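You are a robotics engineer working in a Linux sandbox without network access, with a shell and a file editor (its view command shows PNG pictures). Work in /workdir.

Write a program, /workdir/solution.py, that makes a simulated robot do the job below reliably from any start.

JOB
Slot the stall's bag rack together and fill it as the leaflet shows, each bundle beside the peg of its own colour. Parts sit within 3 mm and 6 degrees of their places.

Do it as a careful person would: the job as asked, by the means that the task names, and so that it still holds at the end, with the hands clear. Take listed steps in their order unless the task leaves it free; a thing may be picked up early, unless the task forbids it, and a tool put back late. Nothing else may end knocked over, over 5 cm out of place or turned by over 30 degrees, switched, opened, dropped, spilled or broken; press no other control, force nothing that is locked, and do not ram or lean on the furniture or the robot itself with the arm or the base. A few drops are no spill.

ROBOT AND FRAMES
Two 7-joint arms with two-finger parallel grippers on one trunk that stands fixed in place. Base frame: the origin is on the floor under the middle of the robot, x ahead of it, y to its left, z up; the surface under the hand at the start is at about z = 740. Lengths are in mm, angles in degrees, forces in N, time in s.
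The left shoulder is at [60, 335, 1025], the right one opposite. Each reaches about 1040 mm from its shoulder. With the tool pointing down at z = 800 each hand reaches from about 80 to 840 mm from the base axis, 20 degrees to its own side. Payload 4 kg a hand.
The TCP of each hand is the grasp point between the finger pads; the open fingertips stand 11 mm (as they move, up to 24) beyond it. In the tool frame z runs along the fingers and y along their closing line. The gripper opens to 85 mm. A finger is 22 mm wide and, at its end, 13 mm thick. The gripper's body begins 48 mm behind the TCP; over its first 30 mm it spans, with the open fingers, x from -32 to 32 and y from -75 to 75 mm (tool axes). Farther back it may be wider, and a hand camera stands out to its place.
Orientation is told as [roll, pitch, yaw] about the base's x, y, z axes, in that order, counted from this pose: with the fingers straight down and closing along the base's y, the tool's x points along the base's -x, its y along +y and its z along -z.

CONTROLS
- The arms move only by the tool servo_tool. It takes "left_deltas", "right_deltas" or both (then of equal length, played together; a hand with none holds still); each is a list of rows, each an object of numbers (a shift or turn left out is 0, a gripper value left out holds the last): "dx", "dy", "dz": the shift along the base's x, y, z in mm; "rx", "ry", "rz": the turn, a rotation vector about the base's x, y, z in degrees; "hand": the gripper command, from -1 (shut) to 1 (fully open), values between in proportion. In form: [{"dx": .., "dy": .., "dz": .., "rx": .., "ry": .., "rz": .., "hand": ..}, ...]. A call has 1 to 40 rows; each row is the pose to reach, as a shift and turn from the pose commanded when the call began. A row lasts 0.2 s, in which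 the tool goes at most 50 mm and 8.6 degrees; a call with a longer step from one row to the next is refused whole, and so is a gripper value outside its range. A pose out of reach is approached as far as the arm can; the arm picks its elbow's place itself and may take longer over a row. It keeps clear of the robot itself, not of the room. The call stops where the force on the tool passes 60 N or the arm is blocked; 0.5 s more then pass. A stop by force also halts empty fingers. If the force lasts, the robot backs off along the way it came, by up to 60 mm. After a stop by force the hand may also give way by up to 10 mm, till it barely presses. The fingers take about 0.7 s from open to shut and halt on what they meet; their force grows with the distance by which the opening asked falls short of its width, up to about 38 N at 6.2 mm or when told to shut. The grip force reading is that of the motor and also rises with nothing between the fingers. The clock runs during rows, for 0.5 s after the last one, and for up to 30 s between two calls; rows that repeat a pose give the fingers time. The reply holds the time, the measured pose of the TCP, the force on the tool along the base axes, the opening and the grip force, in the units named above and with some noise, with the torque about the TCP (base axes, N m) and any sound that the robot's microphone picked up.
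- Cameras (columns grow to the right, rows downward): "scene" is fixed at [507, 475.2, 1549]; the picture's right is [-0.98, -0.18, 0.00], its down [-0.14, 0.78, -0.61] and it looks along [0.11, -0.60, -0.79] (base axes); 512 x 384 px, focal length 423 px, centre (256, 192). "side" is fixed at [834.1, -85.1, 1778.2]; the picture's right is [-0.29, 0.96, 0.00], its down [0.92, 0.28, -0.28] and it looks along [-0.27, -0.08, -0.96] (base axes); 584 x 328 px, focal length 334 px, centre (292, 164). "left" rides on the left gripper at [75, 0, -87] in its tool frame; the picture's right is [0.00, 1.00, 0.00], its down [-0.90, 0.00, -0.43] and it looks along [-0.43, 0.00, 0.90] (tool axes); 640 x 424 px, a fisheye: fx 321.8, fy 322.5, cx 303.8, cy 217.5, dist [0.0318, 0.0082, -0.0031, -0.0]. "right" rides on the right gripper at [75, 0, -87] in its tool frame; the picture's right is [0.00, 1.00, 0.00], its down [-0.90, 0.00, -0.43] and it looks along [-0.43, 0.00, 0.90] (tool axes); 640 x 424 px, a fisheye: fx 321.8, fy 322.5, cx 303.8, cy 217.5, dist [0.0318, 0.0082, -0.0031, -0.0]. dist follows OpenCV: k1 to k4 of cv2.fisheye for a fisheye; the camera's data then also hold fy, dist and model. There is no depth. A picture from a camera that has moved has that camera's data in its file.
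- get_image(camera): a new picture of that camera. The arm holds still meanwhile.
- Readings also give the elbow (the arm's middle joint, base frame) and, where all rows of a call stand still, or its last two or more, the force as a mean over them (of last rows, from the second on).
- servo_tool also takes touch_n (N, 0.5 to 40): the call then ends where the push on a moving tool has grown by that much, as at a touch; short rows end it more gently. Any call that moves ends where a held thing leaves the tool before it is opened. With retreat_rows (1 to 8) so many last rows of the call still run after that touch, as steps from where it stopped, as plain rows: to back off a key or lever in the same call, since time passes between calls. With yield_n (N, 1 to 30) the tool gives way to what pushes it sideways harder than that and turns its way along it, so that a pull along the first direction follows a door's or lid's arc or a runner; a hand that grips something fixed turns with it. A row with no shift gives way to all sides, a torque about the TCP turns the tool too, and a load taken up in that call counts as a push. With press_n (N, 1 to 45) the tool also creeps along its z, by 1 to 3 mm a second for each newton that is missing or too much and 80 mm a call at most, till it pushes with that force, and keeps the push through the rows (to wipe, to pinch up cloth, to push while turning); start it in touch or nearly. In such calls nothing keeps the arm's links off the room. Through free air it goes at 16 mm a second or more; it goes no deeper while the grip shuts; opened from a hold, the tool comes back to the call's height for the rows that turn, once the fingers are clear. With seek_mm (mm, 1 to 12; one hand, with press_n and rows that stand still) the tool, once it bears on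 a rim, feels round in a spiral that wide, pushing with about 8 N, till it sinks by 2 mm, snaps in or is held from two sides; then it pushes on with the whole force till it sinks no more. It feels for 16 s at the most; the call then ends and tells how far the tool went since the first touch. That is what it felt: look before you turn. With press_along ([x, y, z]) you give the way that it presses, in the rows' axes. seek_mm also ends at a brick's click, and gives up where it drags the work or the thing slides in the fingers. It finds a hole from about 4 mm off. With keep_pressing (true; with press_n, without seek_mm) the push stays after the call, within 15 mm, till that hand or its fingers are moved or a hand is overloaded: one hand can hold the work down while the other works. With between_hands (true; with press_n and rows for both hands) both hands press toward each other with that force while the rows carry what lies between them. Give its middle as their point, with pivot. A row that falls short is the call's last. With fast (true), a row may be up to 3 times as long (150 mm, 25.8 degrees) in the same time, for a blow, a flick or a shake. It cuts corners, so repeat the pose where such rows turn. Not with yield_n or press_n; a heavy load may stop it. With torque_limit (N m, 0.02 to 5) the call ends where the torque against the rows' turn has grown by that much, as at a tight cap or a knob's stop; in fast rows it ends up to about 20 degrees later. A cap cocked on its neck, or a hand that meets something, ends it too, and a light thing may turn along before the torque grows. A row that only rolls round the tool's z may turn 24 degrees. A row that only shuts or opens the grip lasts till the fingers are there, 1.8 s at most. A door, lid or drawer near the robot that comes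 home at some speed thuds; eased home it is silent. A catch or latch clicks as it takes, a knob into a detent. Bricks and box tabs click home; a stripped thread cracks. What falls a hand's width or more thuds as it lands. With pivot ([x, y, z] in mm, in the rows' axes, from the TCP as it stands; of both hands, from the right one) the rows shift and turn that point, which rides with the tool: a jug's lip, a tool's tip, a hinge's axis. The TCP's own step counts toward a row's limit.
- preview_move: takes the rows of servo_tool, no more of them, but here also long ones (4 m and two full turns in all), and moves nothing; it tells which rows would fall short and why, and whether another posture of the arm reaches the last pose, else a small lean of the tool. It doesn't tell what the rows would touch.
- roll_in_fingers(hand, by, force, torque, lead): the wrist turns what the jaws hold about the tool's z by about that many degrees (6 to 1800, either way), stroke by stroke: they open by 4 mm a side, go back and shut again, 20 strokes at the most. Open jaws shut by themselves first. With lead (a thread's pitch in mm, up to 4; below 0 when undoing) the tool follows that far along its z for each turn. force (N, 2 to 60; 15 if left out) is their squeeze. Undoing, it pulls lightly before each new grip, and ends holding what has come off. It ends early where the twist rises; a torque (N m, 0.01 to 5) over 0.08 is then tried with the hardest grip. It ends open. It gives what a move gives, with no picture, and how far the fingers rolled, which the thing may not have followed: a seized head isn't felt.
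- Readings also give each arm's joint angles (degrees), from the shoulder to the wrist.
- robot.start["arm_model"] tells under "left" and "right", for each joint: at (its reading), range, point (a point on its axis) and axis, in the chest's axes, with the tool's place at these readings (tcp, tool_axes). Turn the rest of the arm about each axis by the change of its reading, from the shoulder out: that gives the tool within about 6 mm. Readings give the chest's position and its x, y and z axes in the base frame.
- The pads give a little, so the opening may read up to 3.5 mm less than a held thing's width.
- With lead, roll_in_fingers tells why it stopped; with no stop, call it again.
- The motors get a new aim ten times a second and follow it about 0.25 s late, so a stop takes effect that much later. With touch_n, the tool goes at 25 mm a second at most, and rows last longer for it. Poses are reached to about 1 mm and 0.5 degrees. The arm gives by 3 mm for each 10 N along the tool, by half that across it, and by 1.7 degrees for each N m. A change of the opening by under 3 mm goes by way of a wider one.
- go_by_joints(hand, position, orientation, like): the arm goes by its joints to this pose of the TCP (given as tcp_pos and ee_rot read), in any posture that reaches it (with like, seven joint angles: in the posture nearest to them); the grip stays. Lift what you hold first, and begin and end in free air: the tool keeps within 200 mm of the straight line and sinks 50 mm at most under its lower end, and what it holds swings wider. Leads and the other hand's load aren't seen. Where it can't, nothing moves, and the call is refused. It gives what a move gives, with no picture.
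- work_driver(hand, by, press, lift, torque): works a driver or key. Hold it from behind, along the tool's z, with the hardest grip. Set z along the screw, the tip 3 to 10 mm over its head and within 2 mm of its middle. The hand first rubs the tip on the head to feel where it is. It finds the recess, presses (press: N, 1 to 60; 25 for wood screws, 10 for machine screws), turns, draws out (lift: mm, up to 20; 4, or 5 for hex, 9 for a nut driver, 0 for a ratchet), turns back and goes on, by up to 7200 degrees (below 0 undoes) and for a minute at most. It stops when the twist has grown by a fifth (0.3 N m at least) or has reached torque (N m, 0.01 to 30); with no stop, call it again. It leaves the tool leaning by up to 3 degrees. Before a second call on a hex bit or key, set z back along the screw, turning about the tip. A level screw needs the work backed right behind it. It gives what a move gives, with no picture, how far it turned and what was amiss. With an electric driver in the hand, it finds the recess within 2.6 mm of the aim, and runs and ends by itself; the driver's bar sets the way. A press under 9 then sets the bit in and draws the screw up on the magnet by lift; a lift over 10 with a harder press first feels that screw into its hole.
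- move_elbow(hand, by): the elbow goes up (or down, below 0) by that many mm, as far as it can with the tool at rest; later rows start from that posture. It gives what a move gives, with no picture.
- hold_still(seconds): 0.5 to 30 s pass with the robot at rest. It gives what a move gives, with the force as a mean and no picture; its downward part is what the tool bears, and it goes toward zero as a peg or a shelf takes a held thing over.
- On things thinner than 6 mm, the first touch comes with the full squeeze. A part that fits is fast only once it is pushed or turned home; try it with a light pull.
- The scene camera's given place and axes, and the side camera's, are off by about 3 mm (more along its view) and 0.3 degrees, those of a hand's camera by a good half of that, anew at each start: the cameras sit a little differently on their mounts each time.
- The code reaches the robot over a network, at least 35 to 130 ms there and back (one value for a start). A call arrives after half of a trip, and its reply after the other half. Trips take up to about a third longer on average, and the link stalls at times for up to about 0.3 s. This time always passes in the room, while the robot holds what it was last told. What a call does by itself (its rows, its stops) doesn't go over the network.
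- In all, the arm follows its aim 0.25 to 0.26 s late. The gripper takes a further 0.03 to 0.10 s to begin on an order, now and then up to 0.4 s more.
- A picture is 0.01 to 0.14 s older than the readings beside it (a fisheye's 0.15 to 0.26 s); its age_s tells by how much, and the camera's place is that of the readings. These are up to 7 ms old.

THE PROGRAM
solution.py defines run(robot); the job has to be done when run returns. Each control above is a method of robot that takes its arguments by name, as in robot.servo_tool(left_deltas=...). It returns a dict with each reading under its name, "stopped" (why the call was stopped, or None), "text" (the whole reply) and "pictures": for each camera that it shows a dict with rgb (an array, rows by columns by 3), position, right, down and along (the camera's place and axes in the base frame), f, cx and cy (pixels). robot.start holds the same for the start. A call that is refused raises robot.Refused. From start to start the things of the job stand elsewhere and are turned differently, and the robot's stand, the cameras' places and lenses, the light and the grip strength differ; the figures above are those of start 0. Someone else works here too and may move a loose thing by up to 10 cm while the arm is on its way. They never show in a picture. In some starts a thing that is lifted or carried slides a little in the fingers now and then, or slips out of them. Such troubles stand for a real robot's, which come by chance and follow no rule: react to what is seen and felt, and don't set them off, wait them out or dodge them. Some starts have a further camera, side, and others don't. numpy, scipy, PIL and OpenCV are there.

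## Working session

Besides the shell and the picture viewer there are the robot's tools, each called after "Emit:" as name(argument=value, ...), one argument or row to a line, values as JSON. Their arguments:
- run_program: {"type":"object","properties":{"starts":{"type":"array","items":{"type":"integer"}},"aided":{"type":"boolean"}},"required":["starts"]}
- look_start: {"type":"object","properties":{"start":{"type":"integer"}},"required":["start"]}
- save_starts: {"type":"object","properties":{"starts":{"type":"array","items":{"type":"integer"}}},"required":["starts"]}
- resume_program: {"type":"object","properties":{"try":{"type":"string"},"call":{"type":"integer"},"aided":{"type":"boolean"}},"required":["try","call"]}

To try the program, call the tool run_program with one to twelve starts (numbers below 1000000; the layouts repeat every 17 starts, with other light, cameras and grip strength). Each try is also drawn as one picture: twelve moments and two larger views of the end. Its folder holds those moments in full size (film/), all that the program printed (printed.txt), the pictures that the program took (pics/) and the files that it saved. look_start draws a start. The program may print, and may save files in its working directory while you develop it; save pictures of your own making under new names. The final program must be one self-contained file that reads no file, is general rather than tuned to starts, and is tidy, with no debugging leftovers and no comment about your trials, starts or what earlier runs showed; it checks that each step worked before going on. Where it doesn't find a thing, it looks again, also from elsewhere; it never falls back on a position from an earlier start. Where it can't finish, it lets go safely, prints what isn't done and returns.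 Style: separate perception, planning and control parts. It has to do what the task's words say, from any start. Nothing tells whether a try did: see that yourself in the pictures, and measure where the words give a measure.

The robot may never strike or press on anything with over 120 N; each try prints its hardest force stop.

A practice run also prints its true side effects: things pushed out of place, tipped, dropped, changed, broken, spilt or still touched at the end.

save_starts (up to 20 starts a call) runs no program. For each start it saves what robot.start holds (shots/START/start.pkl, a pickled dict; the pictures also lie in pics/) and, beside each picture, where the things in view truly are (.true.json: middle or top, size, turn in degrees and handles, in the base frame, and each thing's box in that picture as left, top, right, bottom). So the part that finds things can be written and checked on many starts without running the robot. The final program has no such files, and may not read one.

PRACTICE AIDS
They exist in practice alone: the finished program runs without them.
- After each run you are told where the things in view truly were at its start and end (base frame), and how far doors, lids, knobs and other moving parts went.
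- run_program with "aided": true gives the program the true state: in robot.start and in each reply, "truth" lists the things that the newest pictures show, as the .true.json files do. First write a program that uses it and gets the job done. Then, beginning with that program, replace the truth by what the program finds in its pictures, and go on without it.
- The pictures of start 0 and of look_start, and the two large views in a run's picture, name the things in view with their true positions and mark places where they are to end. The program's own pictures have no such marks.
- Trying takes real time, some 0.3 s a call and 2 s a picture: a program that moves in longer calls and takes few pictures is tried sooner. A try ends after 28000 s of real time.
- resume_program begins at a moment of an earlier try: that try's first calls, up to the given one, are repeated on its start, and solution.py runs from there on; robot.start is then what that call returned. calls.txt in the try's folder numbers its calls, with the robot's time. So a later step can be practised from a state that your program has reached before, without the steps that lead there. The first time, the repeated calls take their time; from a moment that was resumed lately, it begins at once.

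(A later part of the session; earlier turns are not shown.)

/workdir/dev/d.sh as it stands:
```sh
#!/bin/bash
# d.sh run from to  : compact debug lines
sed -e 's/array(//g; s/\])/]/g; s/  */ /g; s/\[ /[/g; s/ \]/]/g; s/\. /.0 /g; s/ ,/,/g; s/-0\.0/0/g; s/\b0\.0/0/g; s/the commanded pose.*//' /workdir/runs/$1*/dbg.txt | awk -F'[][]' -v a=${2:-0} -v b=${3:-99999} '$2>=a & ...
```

```bash
cd /workdir/dev; W=190 ./d.sh 023_start134 0 420 | cut -c1-200 | head -230
```

```text
[23] missing [] ['table', 'rack', 'leaflet', 'bar', 'stand']
[23] MOVE side left pick ('rack', [88.0, 0, 20.0], (0, np.float64(0))) pad [-24.0 0 26.] [-0.2 0 -1.] 8 t 47.8
[26] confirm side (0.91, 87, [1.3, 0.5, 0, 0.6, 0, 0.1])
[29] width 6.2
[36] register [(0.99, 145, [-1.2, 2.7, 2.1, -0.4]), (0.96, 102, [-1.8, -1.1, 0, -0.1])]
[36] in hand side 173 (0.63, [-0.4, 1.8, 0.1]) (0.56, [0.7, 1.0, -0.8]) 
[36] change [1.8 -1.1 0.1 -0.1 -0.1 0.2]
[39] register [(0.99, 126, [0.1, -1.9, 0.5, 0.1]), (0.95, 149, [1.5, -3.1, 0, 0.3])]
[39] in hand side 165 (0.52, [-0.1, 0.1, 0.1]) (0.49, [0.8, -2.4, 0.]) 
[39] change [-1.7 0.1 -0.7 0.1 -0.1 -0.1]
[41] servo left [4.0 0.2 -20.4 0.3 0 -0.] [-0.6 -0.1 0.2] stopped in row 7 (left hand): the force on the tool changed by as much as was asked; the c
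[41] short 8.8 [0.4 -0.2 8.8]
[42] servo left [0.2 0.1 8.5 -0.2 1.0 0.1] [-0.5 0.2 1.] stopped in row 3 (left hand): it sank and bears again, or is held from two sides; the comm
[42] sought 0.5 [2.1 -0.3 0.5]
[42] short 0.5 [2.1 -0.3 0.5]
[44] register [(0.99, 113, [0.4, 1.1, -0.3, 0.1]), (0.86, 142, [1.5, -0.9, -0.2, -0.])]
[44] in hand side 132 (0.45, [0, -0.2, 0.1]) (0.6, [1.1, -1.6, -0.6]) SLID
[44] home True [-0.4 -0.1 -1.2 0 0.4 -0.1]
[45] servo left [2.9 0.4 -14.7 0 0 -0.] [-1.1 0.5 1.6] stopped in row 6 (left hand): the force on the tool changed by as much as was asked; the c
[49] register [(0.99, 151, [0.5, 0.1, 0.2, 0.]), (0.93, 152, [0.5, -2.5, -0.4, 0.3])]
[49] verify side 0.65 177 [-0.3 0 -1.1 0.3 0.2 -0.]
[49] MOVE side left pick ('rack', [-88.0, 0, 20.0], (0, np.float64(0))) pad [-24.0 0 26.] [0 0 -1.] 8 t 134.8
[51] confirm side (0.88, 113, [4.6, 0.9, 0.1, -0.8, -0.1, -0.1])
[54] width 6.2
[60] register [(0.9, 189, [-1.0, -0.3, -1.1, -0.]), (0.9, 183, [-0.5, 0.2, -1.1, 0.2])]
[60] in hand side 170 (0.54, [-0.4, 0.7, 0.]) (0.52, [0.7, -1.3, 0.6]) 
[60] change [-0.6 -1.1 1.8 0 0 -0.]
[63] register [(0.89, 155, [0.3, -0.8, -0.1, -0.2]), (0.89, 170, [0.2, 0.4, -0.4, 0.3])]
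[63] in hand side 163 (0.56, [-0.2, 0.4, -0.1]) (0.6, [1.9, -0.7, -0.8]) 
[63] change [-0.8 0.4 0.4 -0.1 0.1 0.1]
[65] servo left [1.5 -0.6 -20.6 -0.2 -0.2 -0.] [-0.1 0 -1.2] stopped in row 7 (left hand): the force on the tool changed by as much as was asked; the c
[65] short 8.6 [1.5 0.6 8.6]
[66] servo left [-0.4 0.1 8.7 -0.5 1.2 -0.2] [-0.3 -0.1 -0.3] stopped in row 3 (left hand): it sank and bears again, or is held from two sides; the comm
[66] sought -0.1 [1.1 0.5 -0.1]
[66] short -0.1 [1.1 0.5 -0.1]
[68] register [(0.92, 99, [0.4, 0, -0.6, 0.2]), (0.84, 126, [-0.2, 1.2, -0.3, 0.5])]
[68] in hand side 136 (0.53, [0.2, 0.2, -0.1]) (0.68, [1.9, -0.7, -0.6]) SLID
[68] home True [-0.1 -0.5 -0.6 0.7 0.4 -0.]
[69] servo left [0.5 0.4 -15.0 0 0 0.] [-1.2 0 0.8] stopped in row 5 (left hand): the force on the tool changed by as much as was asked; the c
[73] register [(0.93, 187, [-0.6, 0.7, 0.3, -0.1]), (0.87, 126, [-0.8, 1.0, -0.2, 0.3])]
[73] verify side 0.72 195 [0.3 -0.1 0.1 -0.6 0.3 0.1]
[73] MOVE wall left pick ('rack', [0, 96.0, 32.0], (0, np.float64(0))) pad [-22.0 0 24.] [0.2 0 -1.] 11 t 182.0
[75] confirm wall (0.95, 63, [0.9, 1.1, 0, 0.1, 0, -0.1])
[78] width 6.0
[85] register [(0.87, 306, [-0.7, -1.7, 0.5, 0.1]), (0.75, 302, [0.5, -1.2, -0.7, 0.2])]
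[85] in hand wall 115 (0.75, [0.1, -0.4, 0.1]) (0.71, [0.7, -0.3, 0.6]) 
[85] change [0.8 -1.7 -1.0 0 -0.1 -0.2]
[88] register [(0.87, 275, [0.2, 0.2, -0.7, -0.1]), (0.76, 289, [1.0, 0.4, -0.9, 0.1])]
[88] in hand wall 108 (0.79, [0.1, 0, -0.]) (0.79, [0.6, 0.1, 0.5]) 
[88] change [-0.2 0.3 0.8 0.1 0 0.]
[90] servo left [-2.6 1.0 -12.0 0.2 -0.2 0.] [-0.3 0 0.4] stopped in row 24 (left hand): the force on the tool changed by as much as was asked; the 
[90] short 0.2 [1.1 -0.5 0.2]
[92] register [(0.82, 142, [1.0, 0.5, 0.4, -0.]), (0.8, 206, [1.4, 0.3, -0.8, 0.3])]
[92] in hand wall 91 (0.78, [0.1, 0.3, 0.]) (0.73, [0.9, 0.3, 0.2]) 
[92] home True [-0.4 0.4 0.2 -0.2 -0.1 -0.1]
[93] servo left [-2.7 -0.1 -14.8 0 0 0.] [-0.5 0.5 1.4] stopped in row 5 (left hand): the force on the tool changed by as much as was asked; the c
[97] register [(0.85, 251, [-0.1, -0.4, 0.1, 0.1]), (0.8, 218, [0.3, -0.2, -0.7, 0.3])]
[97] verify wall 0.88 117 [0.6 0.4 -0.2 0.7 0.2 -0.2]
[97] MOVE wall left pick ('rack', [0, 48.0, 32.0], (0, np.float64(0))) pad [-22.0 0 24.] [0 0 -1.] 7 t 232.2
[100] confirm wall (1.0, 47, [-2.3, 0.8, 0, 0, 0, 0.])
[103] width 5.9
[110] register [(0.92, 299, [-0.6, -0.2, 0, -0.2]), (0.72, 342, [0.8, 0.6, -1.1, 0.2])]
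[110] in hand wall 108 (0.74, [-0.2, 0.8, 0.]) (0.74, [0.7, 1.1, 0.2]) 
[110] change [0.3 -0.2 0.8 0 0 0.1]
[113] register [(0.9, 276, [0.8, 0.1, -0.5, 0.2]), (0.73, 244, [1.3, 0.9, -0.5, 0.2])]
[113] in hand wall 105 (0.73, [0.1, -0.7, -0.]) (0.76, [0.9, -0.9, -0.]) 
[113] change [-0.6 0.1 -0.2 0 0 -0.2]
[115] servo left [1.9 0.4 -12.2 -0.1 0 -0.1] [-0.6 0.5 0.] stopped in row 24 (left hand): the force on the tool changed by as much as was asked; the 
[115] short 0.2 [0.4 1.9 0.2]
[117] register [(0.61, 201, [-0.7, 0.5, 0.2, -0.4]), (0.73, 253, [1.3, 0.9, -0.3, 0.1])]
[117] in hand wall 79 (0.78, [0.3, 0, 0.]) (0.83, [1.1, -0.1, -0.1]) 
[117] home True [-1.3 0.1 0 0.1 0 0.4]
[118] servo left [0.1 0.2 -15.0 0.1 -0.1 -0.] [-0.3 0 0.2] stopped in row 5 (left hand): the force on the tool changed by as much as was asked; the c
[122] register [(0.67, 264, [-1.4, -0.5, 0.1, 0.4]), (0.73, 262, [2.0, 0.2, -0.3, 0.7])]
[122] verify wall 0.89 124 [0.2 -0.1 0.1 -0.1 0 0.1]
[122] MOVE wall left pick ('rack', [0, 0, 32.0], (0, np.float64(0))) pad [-22.0 0 24.] [0 0 -1.] 6 t 281.4
[125] confirm wall (1.0, 70, [-2.1, -1.6, 0, 0.1, 0, 0.])
[128] width 6.0
[135] register [(0.79, 310, [1.3, -1.5, -0.3, -0.2]), (0.73, 351, [2.9, 0.5, -0.7, 0.6])]
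[135] in hand wall 126 (0.7, [-1.4, 0.6, 0.2]) (0.68, [-1.8, 0.8, 0.4]) 
[135] change [-2.6 -1.5 1.0 0.1 -0.2 0.2]
[138] register [(0.73, 298, [0.5, 1.0, 0, 0.1]), (0.69, 251, [1.3, 2.4, -0.9, 0.6])]
[138] in hand wall 125 (0.72, [0.3, 0.4, 0.]) (0.73, [0.3, 0.4, 0.]) 
[138] change [-0.2 1.0 0.3 0 0 -0.2]
[140] servo left [-1.0 1.1 -13.2 -0.1 -0.1 -0.2] [-0.2 -0.4 0.3] stopped in row 23 (left hand): the force on the tool changed by as much as was asked; the 
[140] short 1.2 [1.2 -1.0 1.2]
[142] register [(0.69, 261, [2.3, 1.3, 0.9, 0.1]), (0.69, 308, [0.9, 1.5, -0.9, 0.5])]
[142] in hand wall 104 (0.76, [0.3, 0.1, -0.]) (0.76, [1.0, 0.3, -0.2]) 
[142] home True [-1.0 0 0.4 0.1 -0.1 0.1]
[143] servo left [-0.1 0.1 -15.0 0 0 0.] [0.5 -0.5 0.8] stopped in row 5 (left hand): the force on the tool changed by as much as was asked; the c
[147] register [(0.7, 273, [-2.0, -0.5, -0.1, -0.1]), (0.7, 330, [-1.4, -0.2, -1.4, 0.4])]
[147] verify wall 0.89 133 [0.4 0 0 -0.2 0.1 0.2]
[147] MOVE wall left pick ('rack', [0, -48.0, 32.0], (0, np.float64(0))) pad [-22.0 0 24.] [0 0 -1.] 7 t 331.2
[149] confirm wall (1.0, 67, [2.2, 2.0, 0, 0.1, 0, 0.2])
[152] width 6.5
[161] register [(0.87, 404, [0.2, -0.4, -0.4, 0.1]), (0.71, 326, [2.1, -1.0, -1.0, 0.4])]
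[161] in hand wall 126 (0.61, [-0.6, 0.2, 0.]) (0.62, [-0.5, 1.6, -0.1]) 
[161] change [-0.9 -0.5 0.7 0 0 -0.2]
[164] register [(0.81, 372, [0.1, -0.2, 1.0, 0.]), (0.64, 281, [2.0, -0.2, -0.7, 0.2])]
[164] in hand wall 126 (0.74, [-0.1, 0, 0.1]) (0.73, [-0.1, 0, 0.3]) 
[164] change [-0.2 -0.2 -0.9 0 -0.1 -0.1]
[166] servo left [-0.4 1.8 -11.9 0.2 -0.1 0.1] [-0.4 0.3 0.3] stopped in row 23 (left hand): the force on the tool changed by as much as was asked; the 
[166] short -0.1 [1.8 -0.3 -0.1]
[168] register [(0.74, 269, [0.3, 1.4, 0.1, 0.2]), (0.67, 351, [1.8, -0.5, -1.9, 0.3])]
[168] in hand wall 106 (0.8, [0, 0.2, 0.1]) (0.8, [0, 0.3, 0.1]) 
[168] home True [0 0.2 0 -0.2 -0.1 -0.3]
[169] servo left [-0.1 0.1 -15.0 0.1 0 -0.] [0.1 -0.5 0.9] stopped in row 5 (left hand): the force on the tool changed by as much as was asked; the c
[173] register [(0.74, 326, [-0.7, -0.9, 0.5, -0.3]), (0.68, 379, [1.5, -1.9, -1.9, 0.1])]
[173] verify wall 0.92 143 [0.3 0.4 -0.1 0.5 0.3 0.1]
[173] MOVE wall left pick ('rack', [0, -96.0, 32.0], (0, np.float64(0))) pad [-22.0 0 6.] [0 0 -1.] 5 t 386.1
[176] confirm wall (1.0, 47, [-2.7, 1.4, 0, 0, 0, 0.2])
[179] confirm wall (1.0, 35, [0, -0.2, 0, 0, 0, -0.])
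[182] width 6.1
[190] register [(0.84, 485, [3.7, 0.6, -0.7, 0.1]), (0.67, 261, [2.5, -2.2, -0.5, 0.3])]
[190] in hand wall 85 (0.72, [-0.4, -0.2, -0.]) (0.66, [-2.1, -7.0, 5.8]) 
[190] change [3.4 -0.7 0.5 0 0 -0.1]
[193] register [(0.82, 421, [-0.8, -0.3, -0.5, 0.1]), (0.74, 232, [-1.5, -2.7, -0.1, 0.3])]
[193] in hand wall 81 (0.77, [-0.4, 0.3, 0.1]) (0.73, [-0.8, -3.2, 3.7]) 
[193] change [-1.1 0.3 0.8 -0.2 -0.1 -0.]
[195] servo left [-0.3 0 -12.7 0 0.2 -0.1] [-0.7 1.0 0.1] stopped in row 24 (left hand): the force on the tool changed by as much as was asked; the 
[195] short 0.7 [0 0.3 0.7]
[197] register [(0.71, 181, [-2.1, -0.3, 1.7, 0.3]), (0.74, 106, [-1.0, -2.1, 0, 0.3])]
[197] in hand wall 57 (0.6, [-0.1, 0.2, 0.]) (0.68, [2.0, 2.1, 0.2]) 
[197] home True [-1.5 -0.3 -0.9 0 0.2 -0.2]
[198] servo left [0.1 0.2 -15.0 0 0 -0.] [-0.7 1.3 1.5] stopped in row 4 (left hand): the force on the tool changed by as much as was asked; the c
[202] register [(0.75, 311, [0.8, -0.1, -1.0, 0.2]), (0.73, 172, [1.9, -1.6, -0.1, 0.1])]
[202] verify wall 0.77 78 [1.1 -0.9 -0.4 -0.8 0.2 -0.4]
[202] MOVE green peg right pick ('rack', [122.0, 24.0, 10.0], (0, np.float64(0))) pad [0 0 5.] [-0.2 0 -1.] 3 t 442.7
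[205] confirm green peg (0.64, 28, [0.2, 1.2, -0.8, -0.5, 0, 0.])
[208] confirm green peg (0.72, 29, [0, 0.6, -0.1, 0.2, 0, 0.])
[211] width 18.8
[217] register [(0.74, 384, [-1.3, 0.9, -1.7, -0.4]), (0.81, 499, [0.6, 1.1, -1.7, -0.3])]
[217] in hand green peg 58 (0.48, [-0.6, -0.3, 0.]) (0.69, [-1.3, -0.2, 8.8]) SLID
[217] change [2.5 0 1.5 -0.1 -8.8 0.4]
[220] register [(0.7, 359, [-0.1, -0.1, 0.7, -0.]), (0.79, 498, [1.3, 0.2, 0, 0.1])]
[220] in hand green peg 60 (0.7, [-0.1, 0.1, 0.]) (0.87, [1.4, -1.9, 6.9]) SLID
[220] change [4.1 0 -2.3 0 -6.9 0.]
[223] register [(0.67, 335, [1.1, -0.3, 0.3, 0.1]), (0.79, 499, [2.1, 0.3, -0.8, 0.2])]
[223] in hand green peg 63 (0.81, [-0., 0., -0.]) (0.82, [-0.3, 0.3, -0.]) 
[223] change [-1.1 0 -0.2 0 0 -0.1]
[226] register [(0.57, 251, [0.7, -1.3, -0.8, 0.1]), (0.81, 499, [0.8, 0.5, -1.1, 0.1])]
[226] in hand green peg 37 (0.84, [0.1, -0.1, -0.]) (0.89, [0.4, -0.4, -0.]) 
[226] change [-0.5 -1.1 0.8 0 0 -0.1]
[228] servo right [-2.0 1.3 -26.8 0 0.3 0.3] [-0.7 0.1 -2.] stopped in row 5 (right hand): the force on the tool changed by as much as was asked; the 
[228] short 14.9 [1.3 0.7 14.9]
[229] servo right [1.3 -2.3 2.6 0 0 0.2] [0.7 1.1 0.1] stopped in row 3 (right hand): it sank and bears again, or is held from two sides; the com
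[229] sought 12.2 [-1.0 1.7 12.2]
[229] short 12.2 [-1.0 1.7 12.2]
[230] servo right [0.1 1.5 -0.1 0.1 0.2 0.8] [-0.9 -0.4 0.3] stopped in row 3 (right hand): it sank and bears again, or is held from two sides; the com
[230] sought 12.3 [0.5 1.8 12.3]
[234] register [(0.32, 254, [-1.6, -0.9, 1.0, -0.2]), (0.58, 494, [-2.6, 1.3, 0.4, 0.5])]
[234] Setback: the rack is not where it was
[259] confirm red peg (0.87, 164, [-0.3, -0.1, -0.1, 0, 0, -0.])
[259] confirm purple peg (0.99, 176, [0, -0.3, -0.3, 0, 0, 0.])
[259] confirm orange peg (0.93, 272, [-0.2, 0.3, 0.1, 0, 0, -0.])
[259] confirm post (0.66, 405, [0.3, 0.4, 0.2, 0, -0.1, -0.3])
[259] confirm post (0.63, 493, [0.2, -0.1, 0, -0.1, 0.1, -0.4])
[259] confirm sign (0.71, 572, [0.9, -0.7, 0.4, 3.3, 0.3, 0.5])
[259] confirm red bundle (0.78, 700, [0.2, -0.3, -0.1, -0.1, -0.1, 0.1])
[259] confirm green bundle (0.75, 789, [0.5, -1.6, 0.1, -0.1, 0.1, 0.1])
[259] confirm purple bundle (0.81, 710, [0.3, 0, -0.3, 0, 0.2, 0.3])
[259] confirm orange bundle (0.75, 747, [0.2, -0.1, 0, 0, 0.1, 0.3])
[259] missing ['green peg'] ['table', 'rack', 'leaflet', 'bar', 'stand']
[263] MOVE green peg right ('rack', [122.0, 24.0, 10.0], (0, np.float64(0))) pad [-1.0 0 7.] [0.1 0 -1.] 3 t 592.0
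[270] register [(0.51, 263, [0.6, -1.3, 1.0, 0.4]), (0.6, 391, [-2.2, -1.0, 2.1, 0.4])]
[270] in hand green peg 63 (0.46, [-0.3, 0.5, 0.]) (0.6, [-1.3, 2.1, 0.]) SLID
[270] change [-0.7 0.4 1.1 0 0 -0.4]
[273] register [(0.54, 184, [0, 0.2, 0, -0.3]), (0.61, 390, [-2.9, 0.4, 1.3, -0.])]
[273] in hand green peg 54 (0.59, [0.2, -0.1, -0.]) (0.62, [1.1, -1.1, 0.]) 
[273] change [0.3 0.3 -0.2 0 0 0.3]
[275] servo right [-1.0 0.6 -10.9 0.3 -0.3 -0.1] [0.3 0.6 0.2] stopped in row 10 (right hand): the force on the tool changed by as much as was asked; the
[275] short -1.1 [-0.6 -0.1 -1.1]
[277] register [(0.62, 117, [-0.8, 0.7, -1.2, -0.2]), (0.62, 388, [-2.9, 0.2, 1.3, 0.2])]
[277] in hand green peg 32 (0.56, [0, -0.2, -0.]) (0.8, [3.5, -3.8, 0.]) 
[277] home True [-0.7 0.8 0 -0.3 -0.3 0.3]
[278] servo right [-1.5 -0.2 -14.8 0 0 0.] [0.2 0.4 0.9] stopped in row 5 (right hand): the force on the tool changed by as much as was asked; the 
[282] register [(0.55, 192, [0.6, -1.0, 0.7, 0.]), (0.59, 390, [-1.9, -0.6, 2.2, 0.4])]
[282] verify green peg 0.88 40 [-0.1 0.4 -1.5 -0.4 -0.1 -0.]
[282] MOVE orange peg right pick ('rack', [122.0, -72.0, 10.0], (0, np.float64(0))) pad [0 0 5.] [-0.2 0 -1.] 4 t 626.6
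[284] confirm orange peg (0.93, 30, [0.3, -0.6, 0, 0, 0, 0.])
[287] confirm orange peg (0.94, 35, [-0.8, 0.8, 0, 0, 0, 0.])
[290] width 18.7
[297] register [(0.43, 362, [0, 0.9, 0.3, 0.]), (0.6, 408, [-0.7, -0.8, -0.9, 0.3])]
[297] in hand orange peg 51 (0.51, [0.3, 0.1, -0.]) (0.51, [0.4, -0.2, -0.]) 
[297] change [0.3 1.0 -0.1 0 0 -0.]
[300] register [(0.43, 280, [0.2, 0.3, 0.3, 0.]), (0.6, 407, [-0.6, -1.4, -0.8, 0.3])]
[300] in hand orange peg 28 (0.86, [-0.1, 0.3, 0.]) (0.86, [-0.5, 1.1, -0.]) 
[300] change [-0.3 0.4 0 0 0 -0.]
[302] servo right [3.6 0.5 -22.4 0.2 0 0.] [-1.1 -0.9 0.3] stopped in row 6 (right hand): the force on the tool changed by as much as was asked; the 
[302] short 10.7 [0.5 -0.3 10.7]
[303] servo right [-2.6 -1.1 13.1 0 0 -0.1] [-0.4 -2.0 0.7] stopped in row 3 (right hand): it sank and bears again, or is held from two sides; the com
[303] sought -2.6 [-0.6 -0.6 -2.6]
[303] short -2.6 [-0.6 -0.6 -2.6]
[305] register [(0.29, 173, [-0.3, 0.9, 0.3, -0.4]), (0.62, 405, [-1.0, -1.4, -0.7, 0.4])]
[305] Setback: the rack is not where it was
[331] confirm red peg (0.73, 137, [0.4, 0.9, 0, 0, 0, -0.])
[331] confirm purple peg (0.66, 166, [0.3, 0.3, 0.1, 0, 0, -0.])
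[331] confirm post (0.86, 302, [-0.3, 0, 0.2, 0, 0.2, 0.])
[331] confirm post (0.71, 450, [0.1, 0.3, 0.2, 0, 0, -0.1])
[331] confirm sign (0.78, 483, [0.1, 0, -0.7, -0.5, 0.1, -0.1])
[331] confirm red bundle (0.72, 774, [0.5, -0.1, -0.3, 0, 0.1, 0.4])
[331] confirm green bundle (0.77, 818, [-0.2, 0.8, -0.1, 0.3, 0, -0.2])
[331] confirm purple bundle (0.78, 867, [0.4, -0.1, -0.2, 0.4, 0, -0.])
[331] confirm orange bundle (0.79, 729, [-0.3, 0.2, -0.3, -0.1, 0, -0.1])
[331] missing ['orange peg'] ['table', 'rack', 'leaflet', 'bar', 'stand']
[334] MOVE orange peg right ('rack', [122.0, -72.0, 10.0], (0, np.float64(0))) pad [0 0 6.] [-0.2 0 -1.] 2 t 745.1
[340] register [(0.42, 363, [-0.6, -0.6, 0.6, -0.1]), (0.61, 419, [-2.0, -1.9, -1.1, 0.1])]
[340] in hand orange peg 56 (0.52, [0.1, -0.3, -0.]) (0.5, [0.5, -1.0, -0.]) 
[340] change [1.0 -0.9 -0.8 0 0 0.1]
[343] register [(0.43, 278, [-0.7, -0.4, -0.5, 0.2]), (0.61, 420, [-1.6, -1.2, -1.4, 0.3])]
[343] in hand orange peg 35 (0.66, [0, 0.3, 0.]) (0.63, [-0.4, 1.1, -0.]) 
[343] change [0.3 0 0.8 0 0 -0.2]
[345] servo right [2.8 0 -21.5 0.1 -0.1 0.5] [-0.3 0.4 -0.5] stopped in row 7 (right hand): the force on the tool changed by as much as was asked; the 
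[345] short 9.7 [0 -0.9 9.7]
[346] servo right [-0.8 -1.8 12.2 -1.1 0 -0.4] [-0.4 -1.4 0.6] stopped in row 3 (right hand): it sank and bears again, or is held from two sides; the com
[346] sought -2.5 [-1.8 0.4 -2.5]
[346] short -2.5 [-1.8 0.4 -2.5]
[348] register [(0.44, 177, [-2.1, -1.1, 0.7, 0.5]), (0.62, 420, [-0.4, -1.0, -1.0, -0.])]
[348] in hand orange peg 9 (1.0, [0.1, 0, -0.]) (1.0, [0.6, 0.2, -7.]) 
[348] home False [1.1 -1.4 -3.2 1.0 -0.1 -0.8]
[349] servo right [2.5 0.3 -14.8 0 0.1 0.] [0 -0.5 0.1] stopped in row 4 (right hand): the force on the tool changed by as much as was asked; the 
[353] register [(0.43, 297, [1.6, 1.0, -0.2, -0.1]), (0.62, 420, [1.6, 0.1, -1.6, -0.5])]
[353] verify orange peg 0.97 34 [0.7 -1.1 -0.6 0.8 -0.6 0.]
[353] MOVE purple peg right pick ('rack', [122.0, -24.0, 10.0], (0, np.float64(0))) pad [0 0 5.] [-0.2 0 -1.] 5 t 783.5
[355] confirm purple peg (1.0, 19, [-0.9, -0.6, 0, 0, 0, 0.])
[358] confirm purple peg (1.0, 23, [-0.2, 0, 0, 0, 0, 0.])
[361] width 19.0
[367] register [(0.4, 346, [0, -0.2, 0.2, -0.]), (0.65, 478, [-1.4, 1.0, 0.3, 0.2])]
[367] in hand purple peg 59 (0.78, [0.2, -0.1, -0.]) (0.78, [0.2, -0.2, -0.]) 
[367] change [0.2 -0.3 -0.2 0 0 0.]
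```

View /workdir/runs/023_start134/film.png

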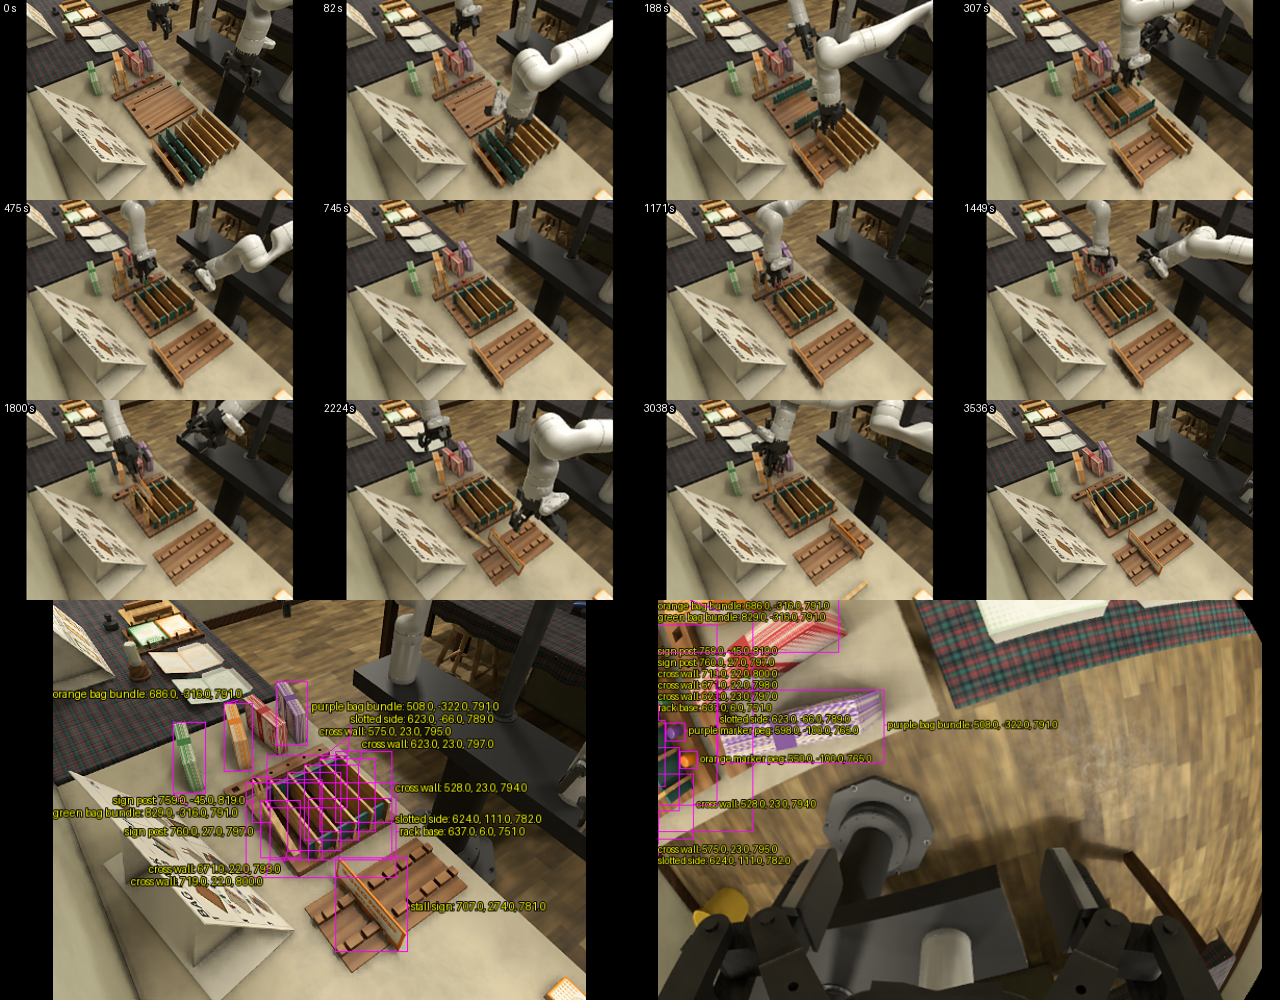

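```bash
cd /workdir/dev; cat rp.py | head -90; cat ../src/45_observe.py
```

```text
from dbg import *
def loadlog(run):
    f=sorted(glob.glob(f'/workdir/runs/{run}*/log.pkl'))[-1] if not run.startswith('/') else run
    log=pickle.load(open(f,'rb'))
    for _,_,rep in log:
        for p in (rep.get('pictures') or {}).values(): p['rgb']=cv2.imdecode(p['rgb'],1)
    return log
class End(Exception): pass
class Replay:
    class Refused(Exception): pass
    def __init__(s,log,stop=None,strict=True): s.log=log; s.start=log[0][2]; s.i=0; s.stop=stop or len(log)-1; s.strict=strict
    def __getattr__(s,name):
        def call(**kw):
            if s.i>=s.stop: raise End
            s.i+=1; n,k,rep=s.log[s.i]
            if n!=name or set(k)!=set(kw) or (name=='get_image' and k!=kw): raise End(f'diverged at {s.i}: {n} {list(k)} vs {name} {list(kw)}')
            return rep
        return call
def replay(run,stop=None,quiet=True):
    """job state just before call stop+1"""
    import builtins
    r=Replay(loadlog(run),stop); job=Job(r)
    sol.print=(lambda *a,**k:None) if quiet else (lambda *a,**k:builtins.print('[%d]'%r.i,*a))
    try: job.do()
    except End as e:
        if e.args: print(e)
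    except Setback as e: print('Setback',e)
    sol.print=builtins.print
    return job,r
def calls(run,stop=None):
    """replay and collect every match_part call: (index, part, pose, shots, slack, blockers, span, match, kind, truth)"""
    import builtins,inspect
    r=Replay(loadlog(run),stop); job=Job(r); out=[]; orig=Observer.match_part
    def mp(self,part,pose,shots,slack,blockers,span=0.0):
        m=orig(self,part,pose,shots,slack,blockers,span)
        tr=[t for k in (r.i-1,r.i) for t in (r.log[k][2].get('truth') or [])] if r.log[r.i-1][0]=='get_image' else r.log[r.i][2].get('truth')
        out.append(dict(i=r.i,part=copy.copy(part),pose=pose,shots=shots,slack=slack,blockers=blockers,span=span,match=m,kind=inspect.stack()[1].function,truth=tr,look=self.scene.lookalikes(part) if part.shape is PEG else None,hands={h.side:h.pose for h in (job.left,job.right)},rack=self.scene.frames['rack']))
        return m
    Observer.match_part=mp; sol.print=lambda *a,**k:None
    try: job.do()
    except (End,Setback) as e: print('end',r.i,e)
    Observer.match_part=orig; sol.print=builtins.print
    for c in out:
        c['shape']=c['part'].shape.name; c['colour']=c['part'].colour; del c['part']
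    return out
SHAPES={s.name:s for s in (SIDE,WALL,SIGN,POST,BUNDLE,PEG)}
def show(c,poses=None,half=110,k=2,gamma=.8):
    ims=[]; shp=SHAPES[c['shape']]
    poses=poses or [c['match'].pose if c['match'] else c['pose']]
    for sh in c['shots']:
        u,v=sh.project(place_of(poses[0]))[0]; H,W=sh.rgb.shape[:2]; u=np.clip(u,half,W-half); v=np.clip(v,half,H-half)
        im=draw(sh,[(shp,p,col) for p,col in zip(poses,((0,255,255),(255,0,255)))],k=k,blockers=c['blockers'],crop=(u-half,u+half,v-half,v+half),gamma=gamma)
        im=cv2.resize(im,(int(2*half*k),)*2); cv2.putText(im,f"{c['i']} {c['kind']}",(5,18),0,.6,(255,255,0),2); ims.append(im)
    return ims
NAMES={'side':'slotted side','wall':'cross wall','sign':'stall sign','post':'sign post','peg':'marker peg','bundle':'bag bundle'}
def dataset(*runs):
    for run in runs:
        for c in pickle.load(open(f'/tmp/set_{run}.pkl','rb')):
            c['run']=run; c['get']=lambda c=c:[Shot(s['pic'],s['boxes'],s['pose']) for s in c['shots']]
            ts=[t for t in c['truth'] or [] if NAMES[c['shape']] in t['name'] and (c['shape'] not in('peg','bundle') or c['colour'] in t['name'])]
            c['t']=min(ts,key=lambda t:length(t['centre']-place_of(c['pose'])),default=None)
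            yield c
def terr(c,pose):
    t=c['t']
    if t is None or pose is None: return None
    ctr=apply(pose,[0,0,-7]) if c['shape']=='peg' else place_of(pose)
    return np.r_[(ctr-t['centre'])@pose[:3,:3],angle(pose[:3,2],Z)-t['tilt']]
def fmt(v): return '-' if v is None else '['+' '.join('%.1f'%x for x in v)+']'
def pose_of(rep,s):
    roll,pitch,yaw=rep[f'{s}_ee_rot']; return shift(*rep[f'{s}_tcp_pos'])@turn(Z,yaw)@turn(Y,pitch)@turn(X,roll)@DOWN
def rawlog(run):
    out=[]
    for name in sorted(glob.glob(sorted(glob.glob(f'/workdir/runs/{run}*'))[-1]+'/log*.pkl')):
        f=open(name,'rb')
        try:
            while True: out.append(pickle.load(f))
        except Exception: pass
    return out
def pic(log,i):
    p=dict(list(log[i][2]['pictures'].values())[0]); p['rgb']=cv2.imdecode(p['rgb'],1); return p
def tr(log,i,name=''): return [t for t in log[i][2].get('truth') or [] if name in t['name']]
class Ev:
    def __init__(s,log,e,run): s.log,s.e,s.i,s.name,s.run=log,e,e['i'],e['name'],run
    def unpack(s,v,scene):
        k=v[0]
        if k=='shot':
            p=dict(s.log[v[1][0]][2]['pictures'][v[1][1]]); p['rgb']=cv2.imdecode(p['rgb'],1)
            sh=Shot(p,Boxes(v[3],v[4]),v[2]); sh._i=v[1]; return sh
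        if k=='part': return scene.parts[v[1]]
        if k=='boxes': return Boxes(v[1],v[2])


class Observer:
    """Keeps the scene in step with what the pictures show."""

    def __init__(self, scene):
        self.scene = scene

    def refit(self, name, shots, spans=(6.0,), support=0.3):
        """Fit a fixture near its known pose; tells whether it is there."""
        scene = self.scene
        model, blockers = scene.model(name), scene.boxes([name, *scene.fast(name)])
        if match := best_of([settle(model, scene.frames[name], shots, blockers, span) for span in spans], support, 40):
            scene.frames[name] = match.pose
        return match is not None

    def find_rack(self, shots):
        """Look for the base, and for the leaflet behind it; tells whether the base's place is known."""
        frames = self.scene.frames
        if not ('rack' in frames and self.refit('rack', shots, (6.0, 16.0), 0.6)) and (match := find_base(shots, WORKSPACE)):
            frames['rack'] = match.pose
        if 'rack' in frames and 'leaflet' not in frames and (match := find_leaflet(shots, frames['rack'])):
            frames['leaflet'] = match.pose
        return 'rack' in frames

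    def tie(self, shots):
        """The shots with their cameras moved a little, so that they agree with all that is known of the table."""
        tied = []
        for shot in shots:
            model = assembly([(shape, inv(shot.pose) @ pose) for shape, pose in self.scene.things()])
            guess = sweep(model, shot.pose, [shot], (0, 0, 0, 0.6, 0.6, 0), (1, 1, 1, 0.2, 0.2, 1))
            match = fit(model, guess, [shot], np.array([1, 1, 1, 0.2, 0.2, 0.2]), reaches=(3, 2, 1.5), prior=shot.pose)
            tied.append(shot.moved(shot.pose @ inv(match.pose)) if match.holds(0.4, 60) else shot)
        return tied

    def recheck(self, shots):
        """See which of the loose things are still in their places."""
        scene = self.scene
        for name in ('bar', 'stand'):
            if name in scene.frames and not self.refit(name, shots, (6.0, 16.0)):
                scene.forget(name)
        loose = [part for part in scene.parts if part.place and (not part.seat or part.shape in (POST, SIGN))]
        for part in [part for part in loose if not self.confirm(part, shots)]:
            scene.lose(part)

    def find_missing(self, shots):
        """Look for what has no place, standing as it would: the plates to the left of the rack, the bar to its right."""
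        scene = self.scene
        x, y, _ = place_of(scene.middle())
        for part in scene.missing(BUNDLE):
            match = find_upright_bundle(part.colour, shots, WORKSPACE, scene.boxes())
            if match and (part.last is None or match.holds(0.6)):
                part.place = scene.place_at(part, match.pose)
        if 'bar' not in scene.frames and (match := find_bar(shots, (x - 280, x + 400, y - 560, y - 100), scene.boxes())):
            scene.frames['bar'] = match.pose
        if 'bar' in scene.frames:
            self.find_posts(shots)
        self.find_plates(shots, (x - 280, x + 300, y + 100, y + 460))
        for part in scene.missing(PEG):
            if (match := self.locate_fallen(part, shots)) and match.holds(0.65, 40):
                self.note(part, match.pose, shots)

    def locate_fallen(self, part, shots, least=15):
        """The best match for a part in any pose; None if less than the least evidence speaks for one."""
        scene = self.scene
        if part.shape is PEG:
            return find_peg(part.colour, shots, WORKSPACE, scene.boxes(), scene.lookalikes(part), part.last is not None)
        underside = BASE, shift(z=-BASE_HEIGHT) @ scene.frames['rack']
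        known, near = assembly([*scene.things([part]), underside]), None if part.last is None else place_of(part.last)
        return find_in_any_pose(part.shape, part.colour, shots, known, near, least)

    def find_fallen(self, part, shots, closer):
        """Look for a part in any pose, given closer shots of a likely spot."""
        match = self.locate_fallen(part, shots + closer, 60)
        if match and match.holds(0.58 if part.shape is PEG else 0.66, 40):
            self.note(part, match.pose, shots + closer)

    def note(self, part, pose, shots):
        """Give a part that has been found its place; it may even have dropped into its seat."""
        scene = self.scene
        part.place = scene.place_at(part, pose)
        for seat in scene.open_seats(part) if part in scene.due() else ():
            if distance(scene.pose(seat), pose) < 6 and (pose[2, 2] > 0.99 or part.shape is PEG):
                self.check_place(part, seat, shots, 0.6)

    def find_posts(self, shots):
        scene = self.scene
        for place in scene.vacant([Place('bar', post_in_bar(np.eye(4), x), SOCKET_DEPTH) for x in BAR_POSTS]):
            for part in scene.missing(POST)[:1]:
                if settle(POST, scene.pose(place), shots, scene.boxes(), 4.0).holds(0.4 if part.last is None else 0.65):
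                    part.place = place
                    self.refit('bar', shots)

    def find_plates(self, shots, area):
        scene, found = self.scene, []
        for shape in (SIDE, SIGN, WALL):
            stored = [scene.pose(part.place) for part in scene.plates() if part.place and not part.seat]
            yaws = yaw_of(stored[0]) + np.arange(-4.0, 5.0) if stored else np.arange(0, 180, 2.0)
            if parts := [part for part in scene.missing(shape) if part.last is None]:
                blockers = scene.boxes(['stand'])
                for part, match in zip(parts, find_stored_plates(shape, parts[0].colour, len(parts), shots, area,
                                                                 blockers, yaws)):
                    part.place = Place('table', match.pose)
                    found.append(part)
        if found and 'stand' not in scene.frames:
            first = scene.pose(found[0].place)
            x, y, _ = apply(inv(first), [place_of(scene.pose(part.place)) for part in found]).T
            middle = apply(first, (np.median(x), (y.min() + y.max()) / 2, 0))
            scene.frames['stand'] = level(*middle[:2], TABLE, yaw_of(first))
            self.refit('stand', shots, (6.0, 24.0))
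        for part in found:
            part.place = scene.place_at(part, scene.pose(part.place))

    def match_part(self, part, pose, shots, slack, span=5.0):
        """Fit a part that rests near a pose; span widens the search along its loose freedoms first."""
        blockers = self.scene.boxes([part])
        if part.shape is PEG:
            return match_peg(part.colour, pose, shots, slack, blockers, self.scene.lookalikes(part))
        spans = np.where(slack >= 2, span * np.array([1, 1, 1, 0.6, 0.6, 0.6]), 0.0)
        guess = sweep(part.shape, pose, shots, spans, np.maximum(spans / 6, 0.5), blockers)
        return best_of([fit(part.shape, guess, shots, slack, blockers, (3, 2, 1.5))], 0.4)

    def confirm(self, part, shots):
        """Refine the place of a part that should be at rest where it was last seen; tells whether it may be there."""
        scene = self.scene
        pose, guesses, span = scene.pose(part.place), [np.eye(4)], 5.0
        if part.place.awry:
            slack, span = np.array([2, 2, 2, 1, 1, 1]), 3.0
        elif part.shape is PEG:
            slack = np.array([4, 4, 0.5, 0, 0, 0]) if abs(pose[2, 2]) > 0.95 else np.array([0.7, 4, 4, 15, 1, 0])
        elif part.shape is POST:
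            slack = np.array([3, 3, 0.5, 0.5, 0.5, 1.5])
        elif part.shape is BUNDLE:
            slack = np.array([4, 3, 0.5, 0.3, 0.3, 2])
        else:
            slack, foot = np.array([4, 3, 0.5, 1.5, 0.3, 2]), shift(z=8 - part.shape.size[2] / 2)
            guesses += [foot @ turn(X, lean) @ inv(foot) for lean in (-10, -5, 5, 10) if len(shots) > 1]
        matches = [self.match_part(part, pose @ guess, shots, slack, span) for guess in guesses]
        match = best_of([match for match in matches if match], 0.55 if part.place.awry and len(shots) > 1 else 0.4)
        print('   confirm', part, match and (round(match.support, 2), match.count, untwist(inv(pose) @ match.pose).round(1)))  # DBG
        if match and not part.seat:
            part.place = scene.place_at(part, match.pose)
        return match is not None or not (part.place.awry and len(shots) > 1 or self.in_sight(part, pose, shots))

    def in_sight(self, part, pose, shots):
        blockers = self.scene.boxes([part])
        if part.shape is PEG:
            view = PegView(part.colour, place_of(pose), shots, blockers.grown(1.0), self.scene.lookalikes(part))
            return view.silhouette(pose, False, 1.0).sum() > 40
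        return any(len(edges_in_sight(part.shape, pose, shot, blockers))
                   > 0.35 * len(part.shape.edges(apply(inv(pose), shot.eye))) for shot in shots)

    def check_place(self, part, place, shots, support=0.4):
        """Measure a part at a place; it counts as seated only if it sits as it should. Tells whether it is there."""
        scene = self.scene
        meant = scene.pose(place)
        slack = (4, 4, 0.5, 0.2, 0.2, 1.9) if part.shape is BUNDLE else (3, 1.9, 1.9, 1.9, 1.9, 1.9)
        match = self.match_part(part, meant, shots, np.array(slack))
        if match is None or match.support < support:
            return False
        if part.last is not None and part.shape in (SIDE, POST, SIGN):
            match.pose = match.pose @ way_round(part.shape, match.pose, shots, scene.boxes([part]), -3 if part.shape is POST else 5)
        error = untwist(inv(meant) @ match.pose)
        print('   verify', part, round(match.support, 2), match.count, error.round(1))  # DBG
        along = part.shape is BUNDLE and place.depth and part.nudges < 3 and abs(error[0]) > 1.2 and length(error[:2]) > 2.2
        if along or length(error[:3]) > {BUNDLE: 7.0, PEG: 4.5}.get(part.shape, 3.5) or length(error[3:]) > 5:
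            part.place, part.seat = scene.place_at(part, match.pose), None
            print('OFF', part, error.round(1))  # DBG
        else:
            part.place = place
            part.seat = place if any(distance(scene.pose(seat), meant) < 1 for seat in seats_for(part)) else None
        return True

    def register(self, name, shots, held):
        """Tie shots to a fixture: the first one gives its pose, and the others' cameras are moved to agree.

        Returns the shots that can be used, or nothing if the first one shows that the fixture is not in its place.
        """
        scene = self.scene
        model, frame, blockers = scene.model(name), scene.frames[name], scene.boxes([name, *scene.fast(name)]) + held
        matches = []
        for shot in shots:
            guess = sweep(model, frame, [shot], (4, 4, 0, 0, 0, 0.6), (0.8, 0.8, 1, 1, 1, 0.3), blockers)
            matches.append(fit(model, guess, [shot], np.array([3, 3, 1, 0.25, 0.25, 0.5]), blockers, (3, 2, 1.5)))
        print('   register', [(round(m.support, 2), m.count, untwist(inv(frame) @ m.pose)[[0, 1, 2, 5]].round(1)) for m in matches])  # DBG
        if matches[0].count < 25:
            return shots
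        if not matches[0].holds(0.35):
            return []
        seen = matches[0].pose
        scene.frames[name] = level(*place_of(seen), yaw_of(seen))
        return [shot.moved(seen @ inv(match.pose)) for shot, match in zip(shots, matches) if match.holds(0.35, 25)]

    def examine(self, part, tool, grip, shots):
        """The pose in the tool frame of a part that may have swung between the pads, whichever way round it is held."""
        shape, blockers = part.shape, self.scene.boxes([part])
        if shape is not PEG:
            pads, closing = shift(z=PAD_DEPTH), grip[:3, abs(grip[1, :3]).argmax()]
            squared = turn(swing(closing, np.sign(closing[1]) * Y))
            guesses = np.array([pads @ turn(Y, degrees) @ lean @ inv(pads) @ grip
                                for degrees in sorted(range(-44, 45, 2), key=abs) for lean in (np.eye(4), squared)])
            scores = edge_scores(shape, tool @ guesses, shots, blockers) - 0.04 * np.linspace(0, 1, len(guesses))
            matches = ways_round(shape, tool @ guesses[scores.argmax()], shots, blockers)
            print('   examine', part, scores.argmax(), *[(round(m.support, 2), m.count, untwist(inv(tool @ grip @ f) @ m.pose).round(1)) for m, f in zip(matches, shape.flips)])  # DBG
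            match, flip = max(zip(matches, shape.flips), key=lambda pair: pair[0].support)
            if match.holds(0.45, 30):
                pose = match.pose @ inv(flip)
                grip = inv(tool) @ pose @ way_round(shape, pose, shots, blockers, 1.5)
        if shape is BUNDLE and grip[2, 2] > 0:
            grip = grip @ turn(X, 180)
        return grip

    def in_hand(self, part, tool, grip, shots):
        """The held part's pose in the tool frame, or None if it can't be made out.

        Between the pads it can only slide and pivot; it is taken to have done so only if that fits clearly better.
        """
        def slid_near(offsets, freedoms):
            guesses = [sweep(shape, pose @ shift(*offset), shots, freedoms * 8, np.ones(6), blockers, pads) for offset in offsets]
            return max((fit(shape, guess, shots, np.where(freedoms, 3.0, 0.25), blockers, (3, 2, 1.5)) for guess in guesses),
                       key=lambda match: match.support * (match.count > 0.6 * firm.count))

        shape, pose, blockers = part.shape, tool @ grip, self.scene.boxes([part])
        free, pads = sliding_freedoms(grip), apply(inv(grip), PAD_DEPTH * Z)
        firm = fit(shape, pose, shots, np.where(free, (0.8, 0.8, 0.8, 0.3, 0.3, 0.3), 0.25), blockers, (3, 2, 1.5))
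        slid = slid_near(np.outer((0,) if shape is PEG else (0, 14, 28), free[:3] * -pose[2, :3]), free)
        if shape is PEG and angle(slid.pose[:3, 2], pose[:3, 2]) < 6.5:        # too little to tell on so short a thing
            slid = slid_near([0 * X], free & (np.arange(6) < 3))
        elif shape not in (PEG, POST) and slid.support < 0.65:
            far = slid_near(np.outer((-30, -16, 16, 30), X * free[0]), free)
            slid = far if far.support > slid.support + 0.15 and far.count > 0.8 * firm.count else slid
        gain = slid.support - firm.support
        match = best_of([slid if gain > 0.1 and gain * firm.count > 8 else firm], 0.4)
        print('   in hand', part, firm.count, *[(round(m.support, 2), untwist(inv(pose) @ m.pose)[free].round(1)) for m in (firm, slid)], 'SLID' if match is slid else '')  # DBG
        return match and inv(tool) @ match.pose
```

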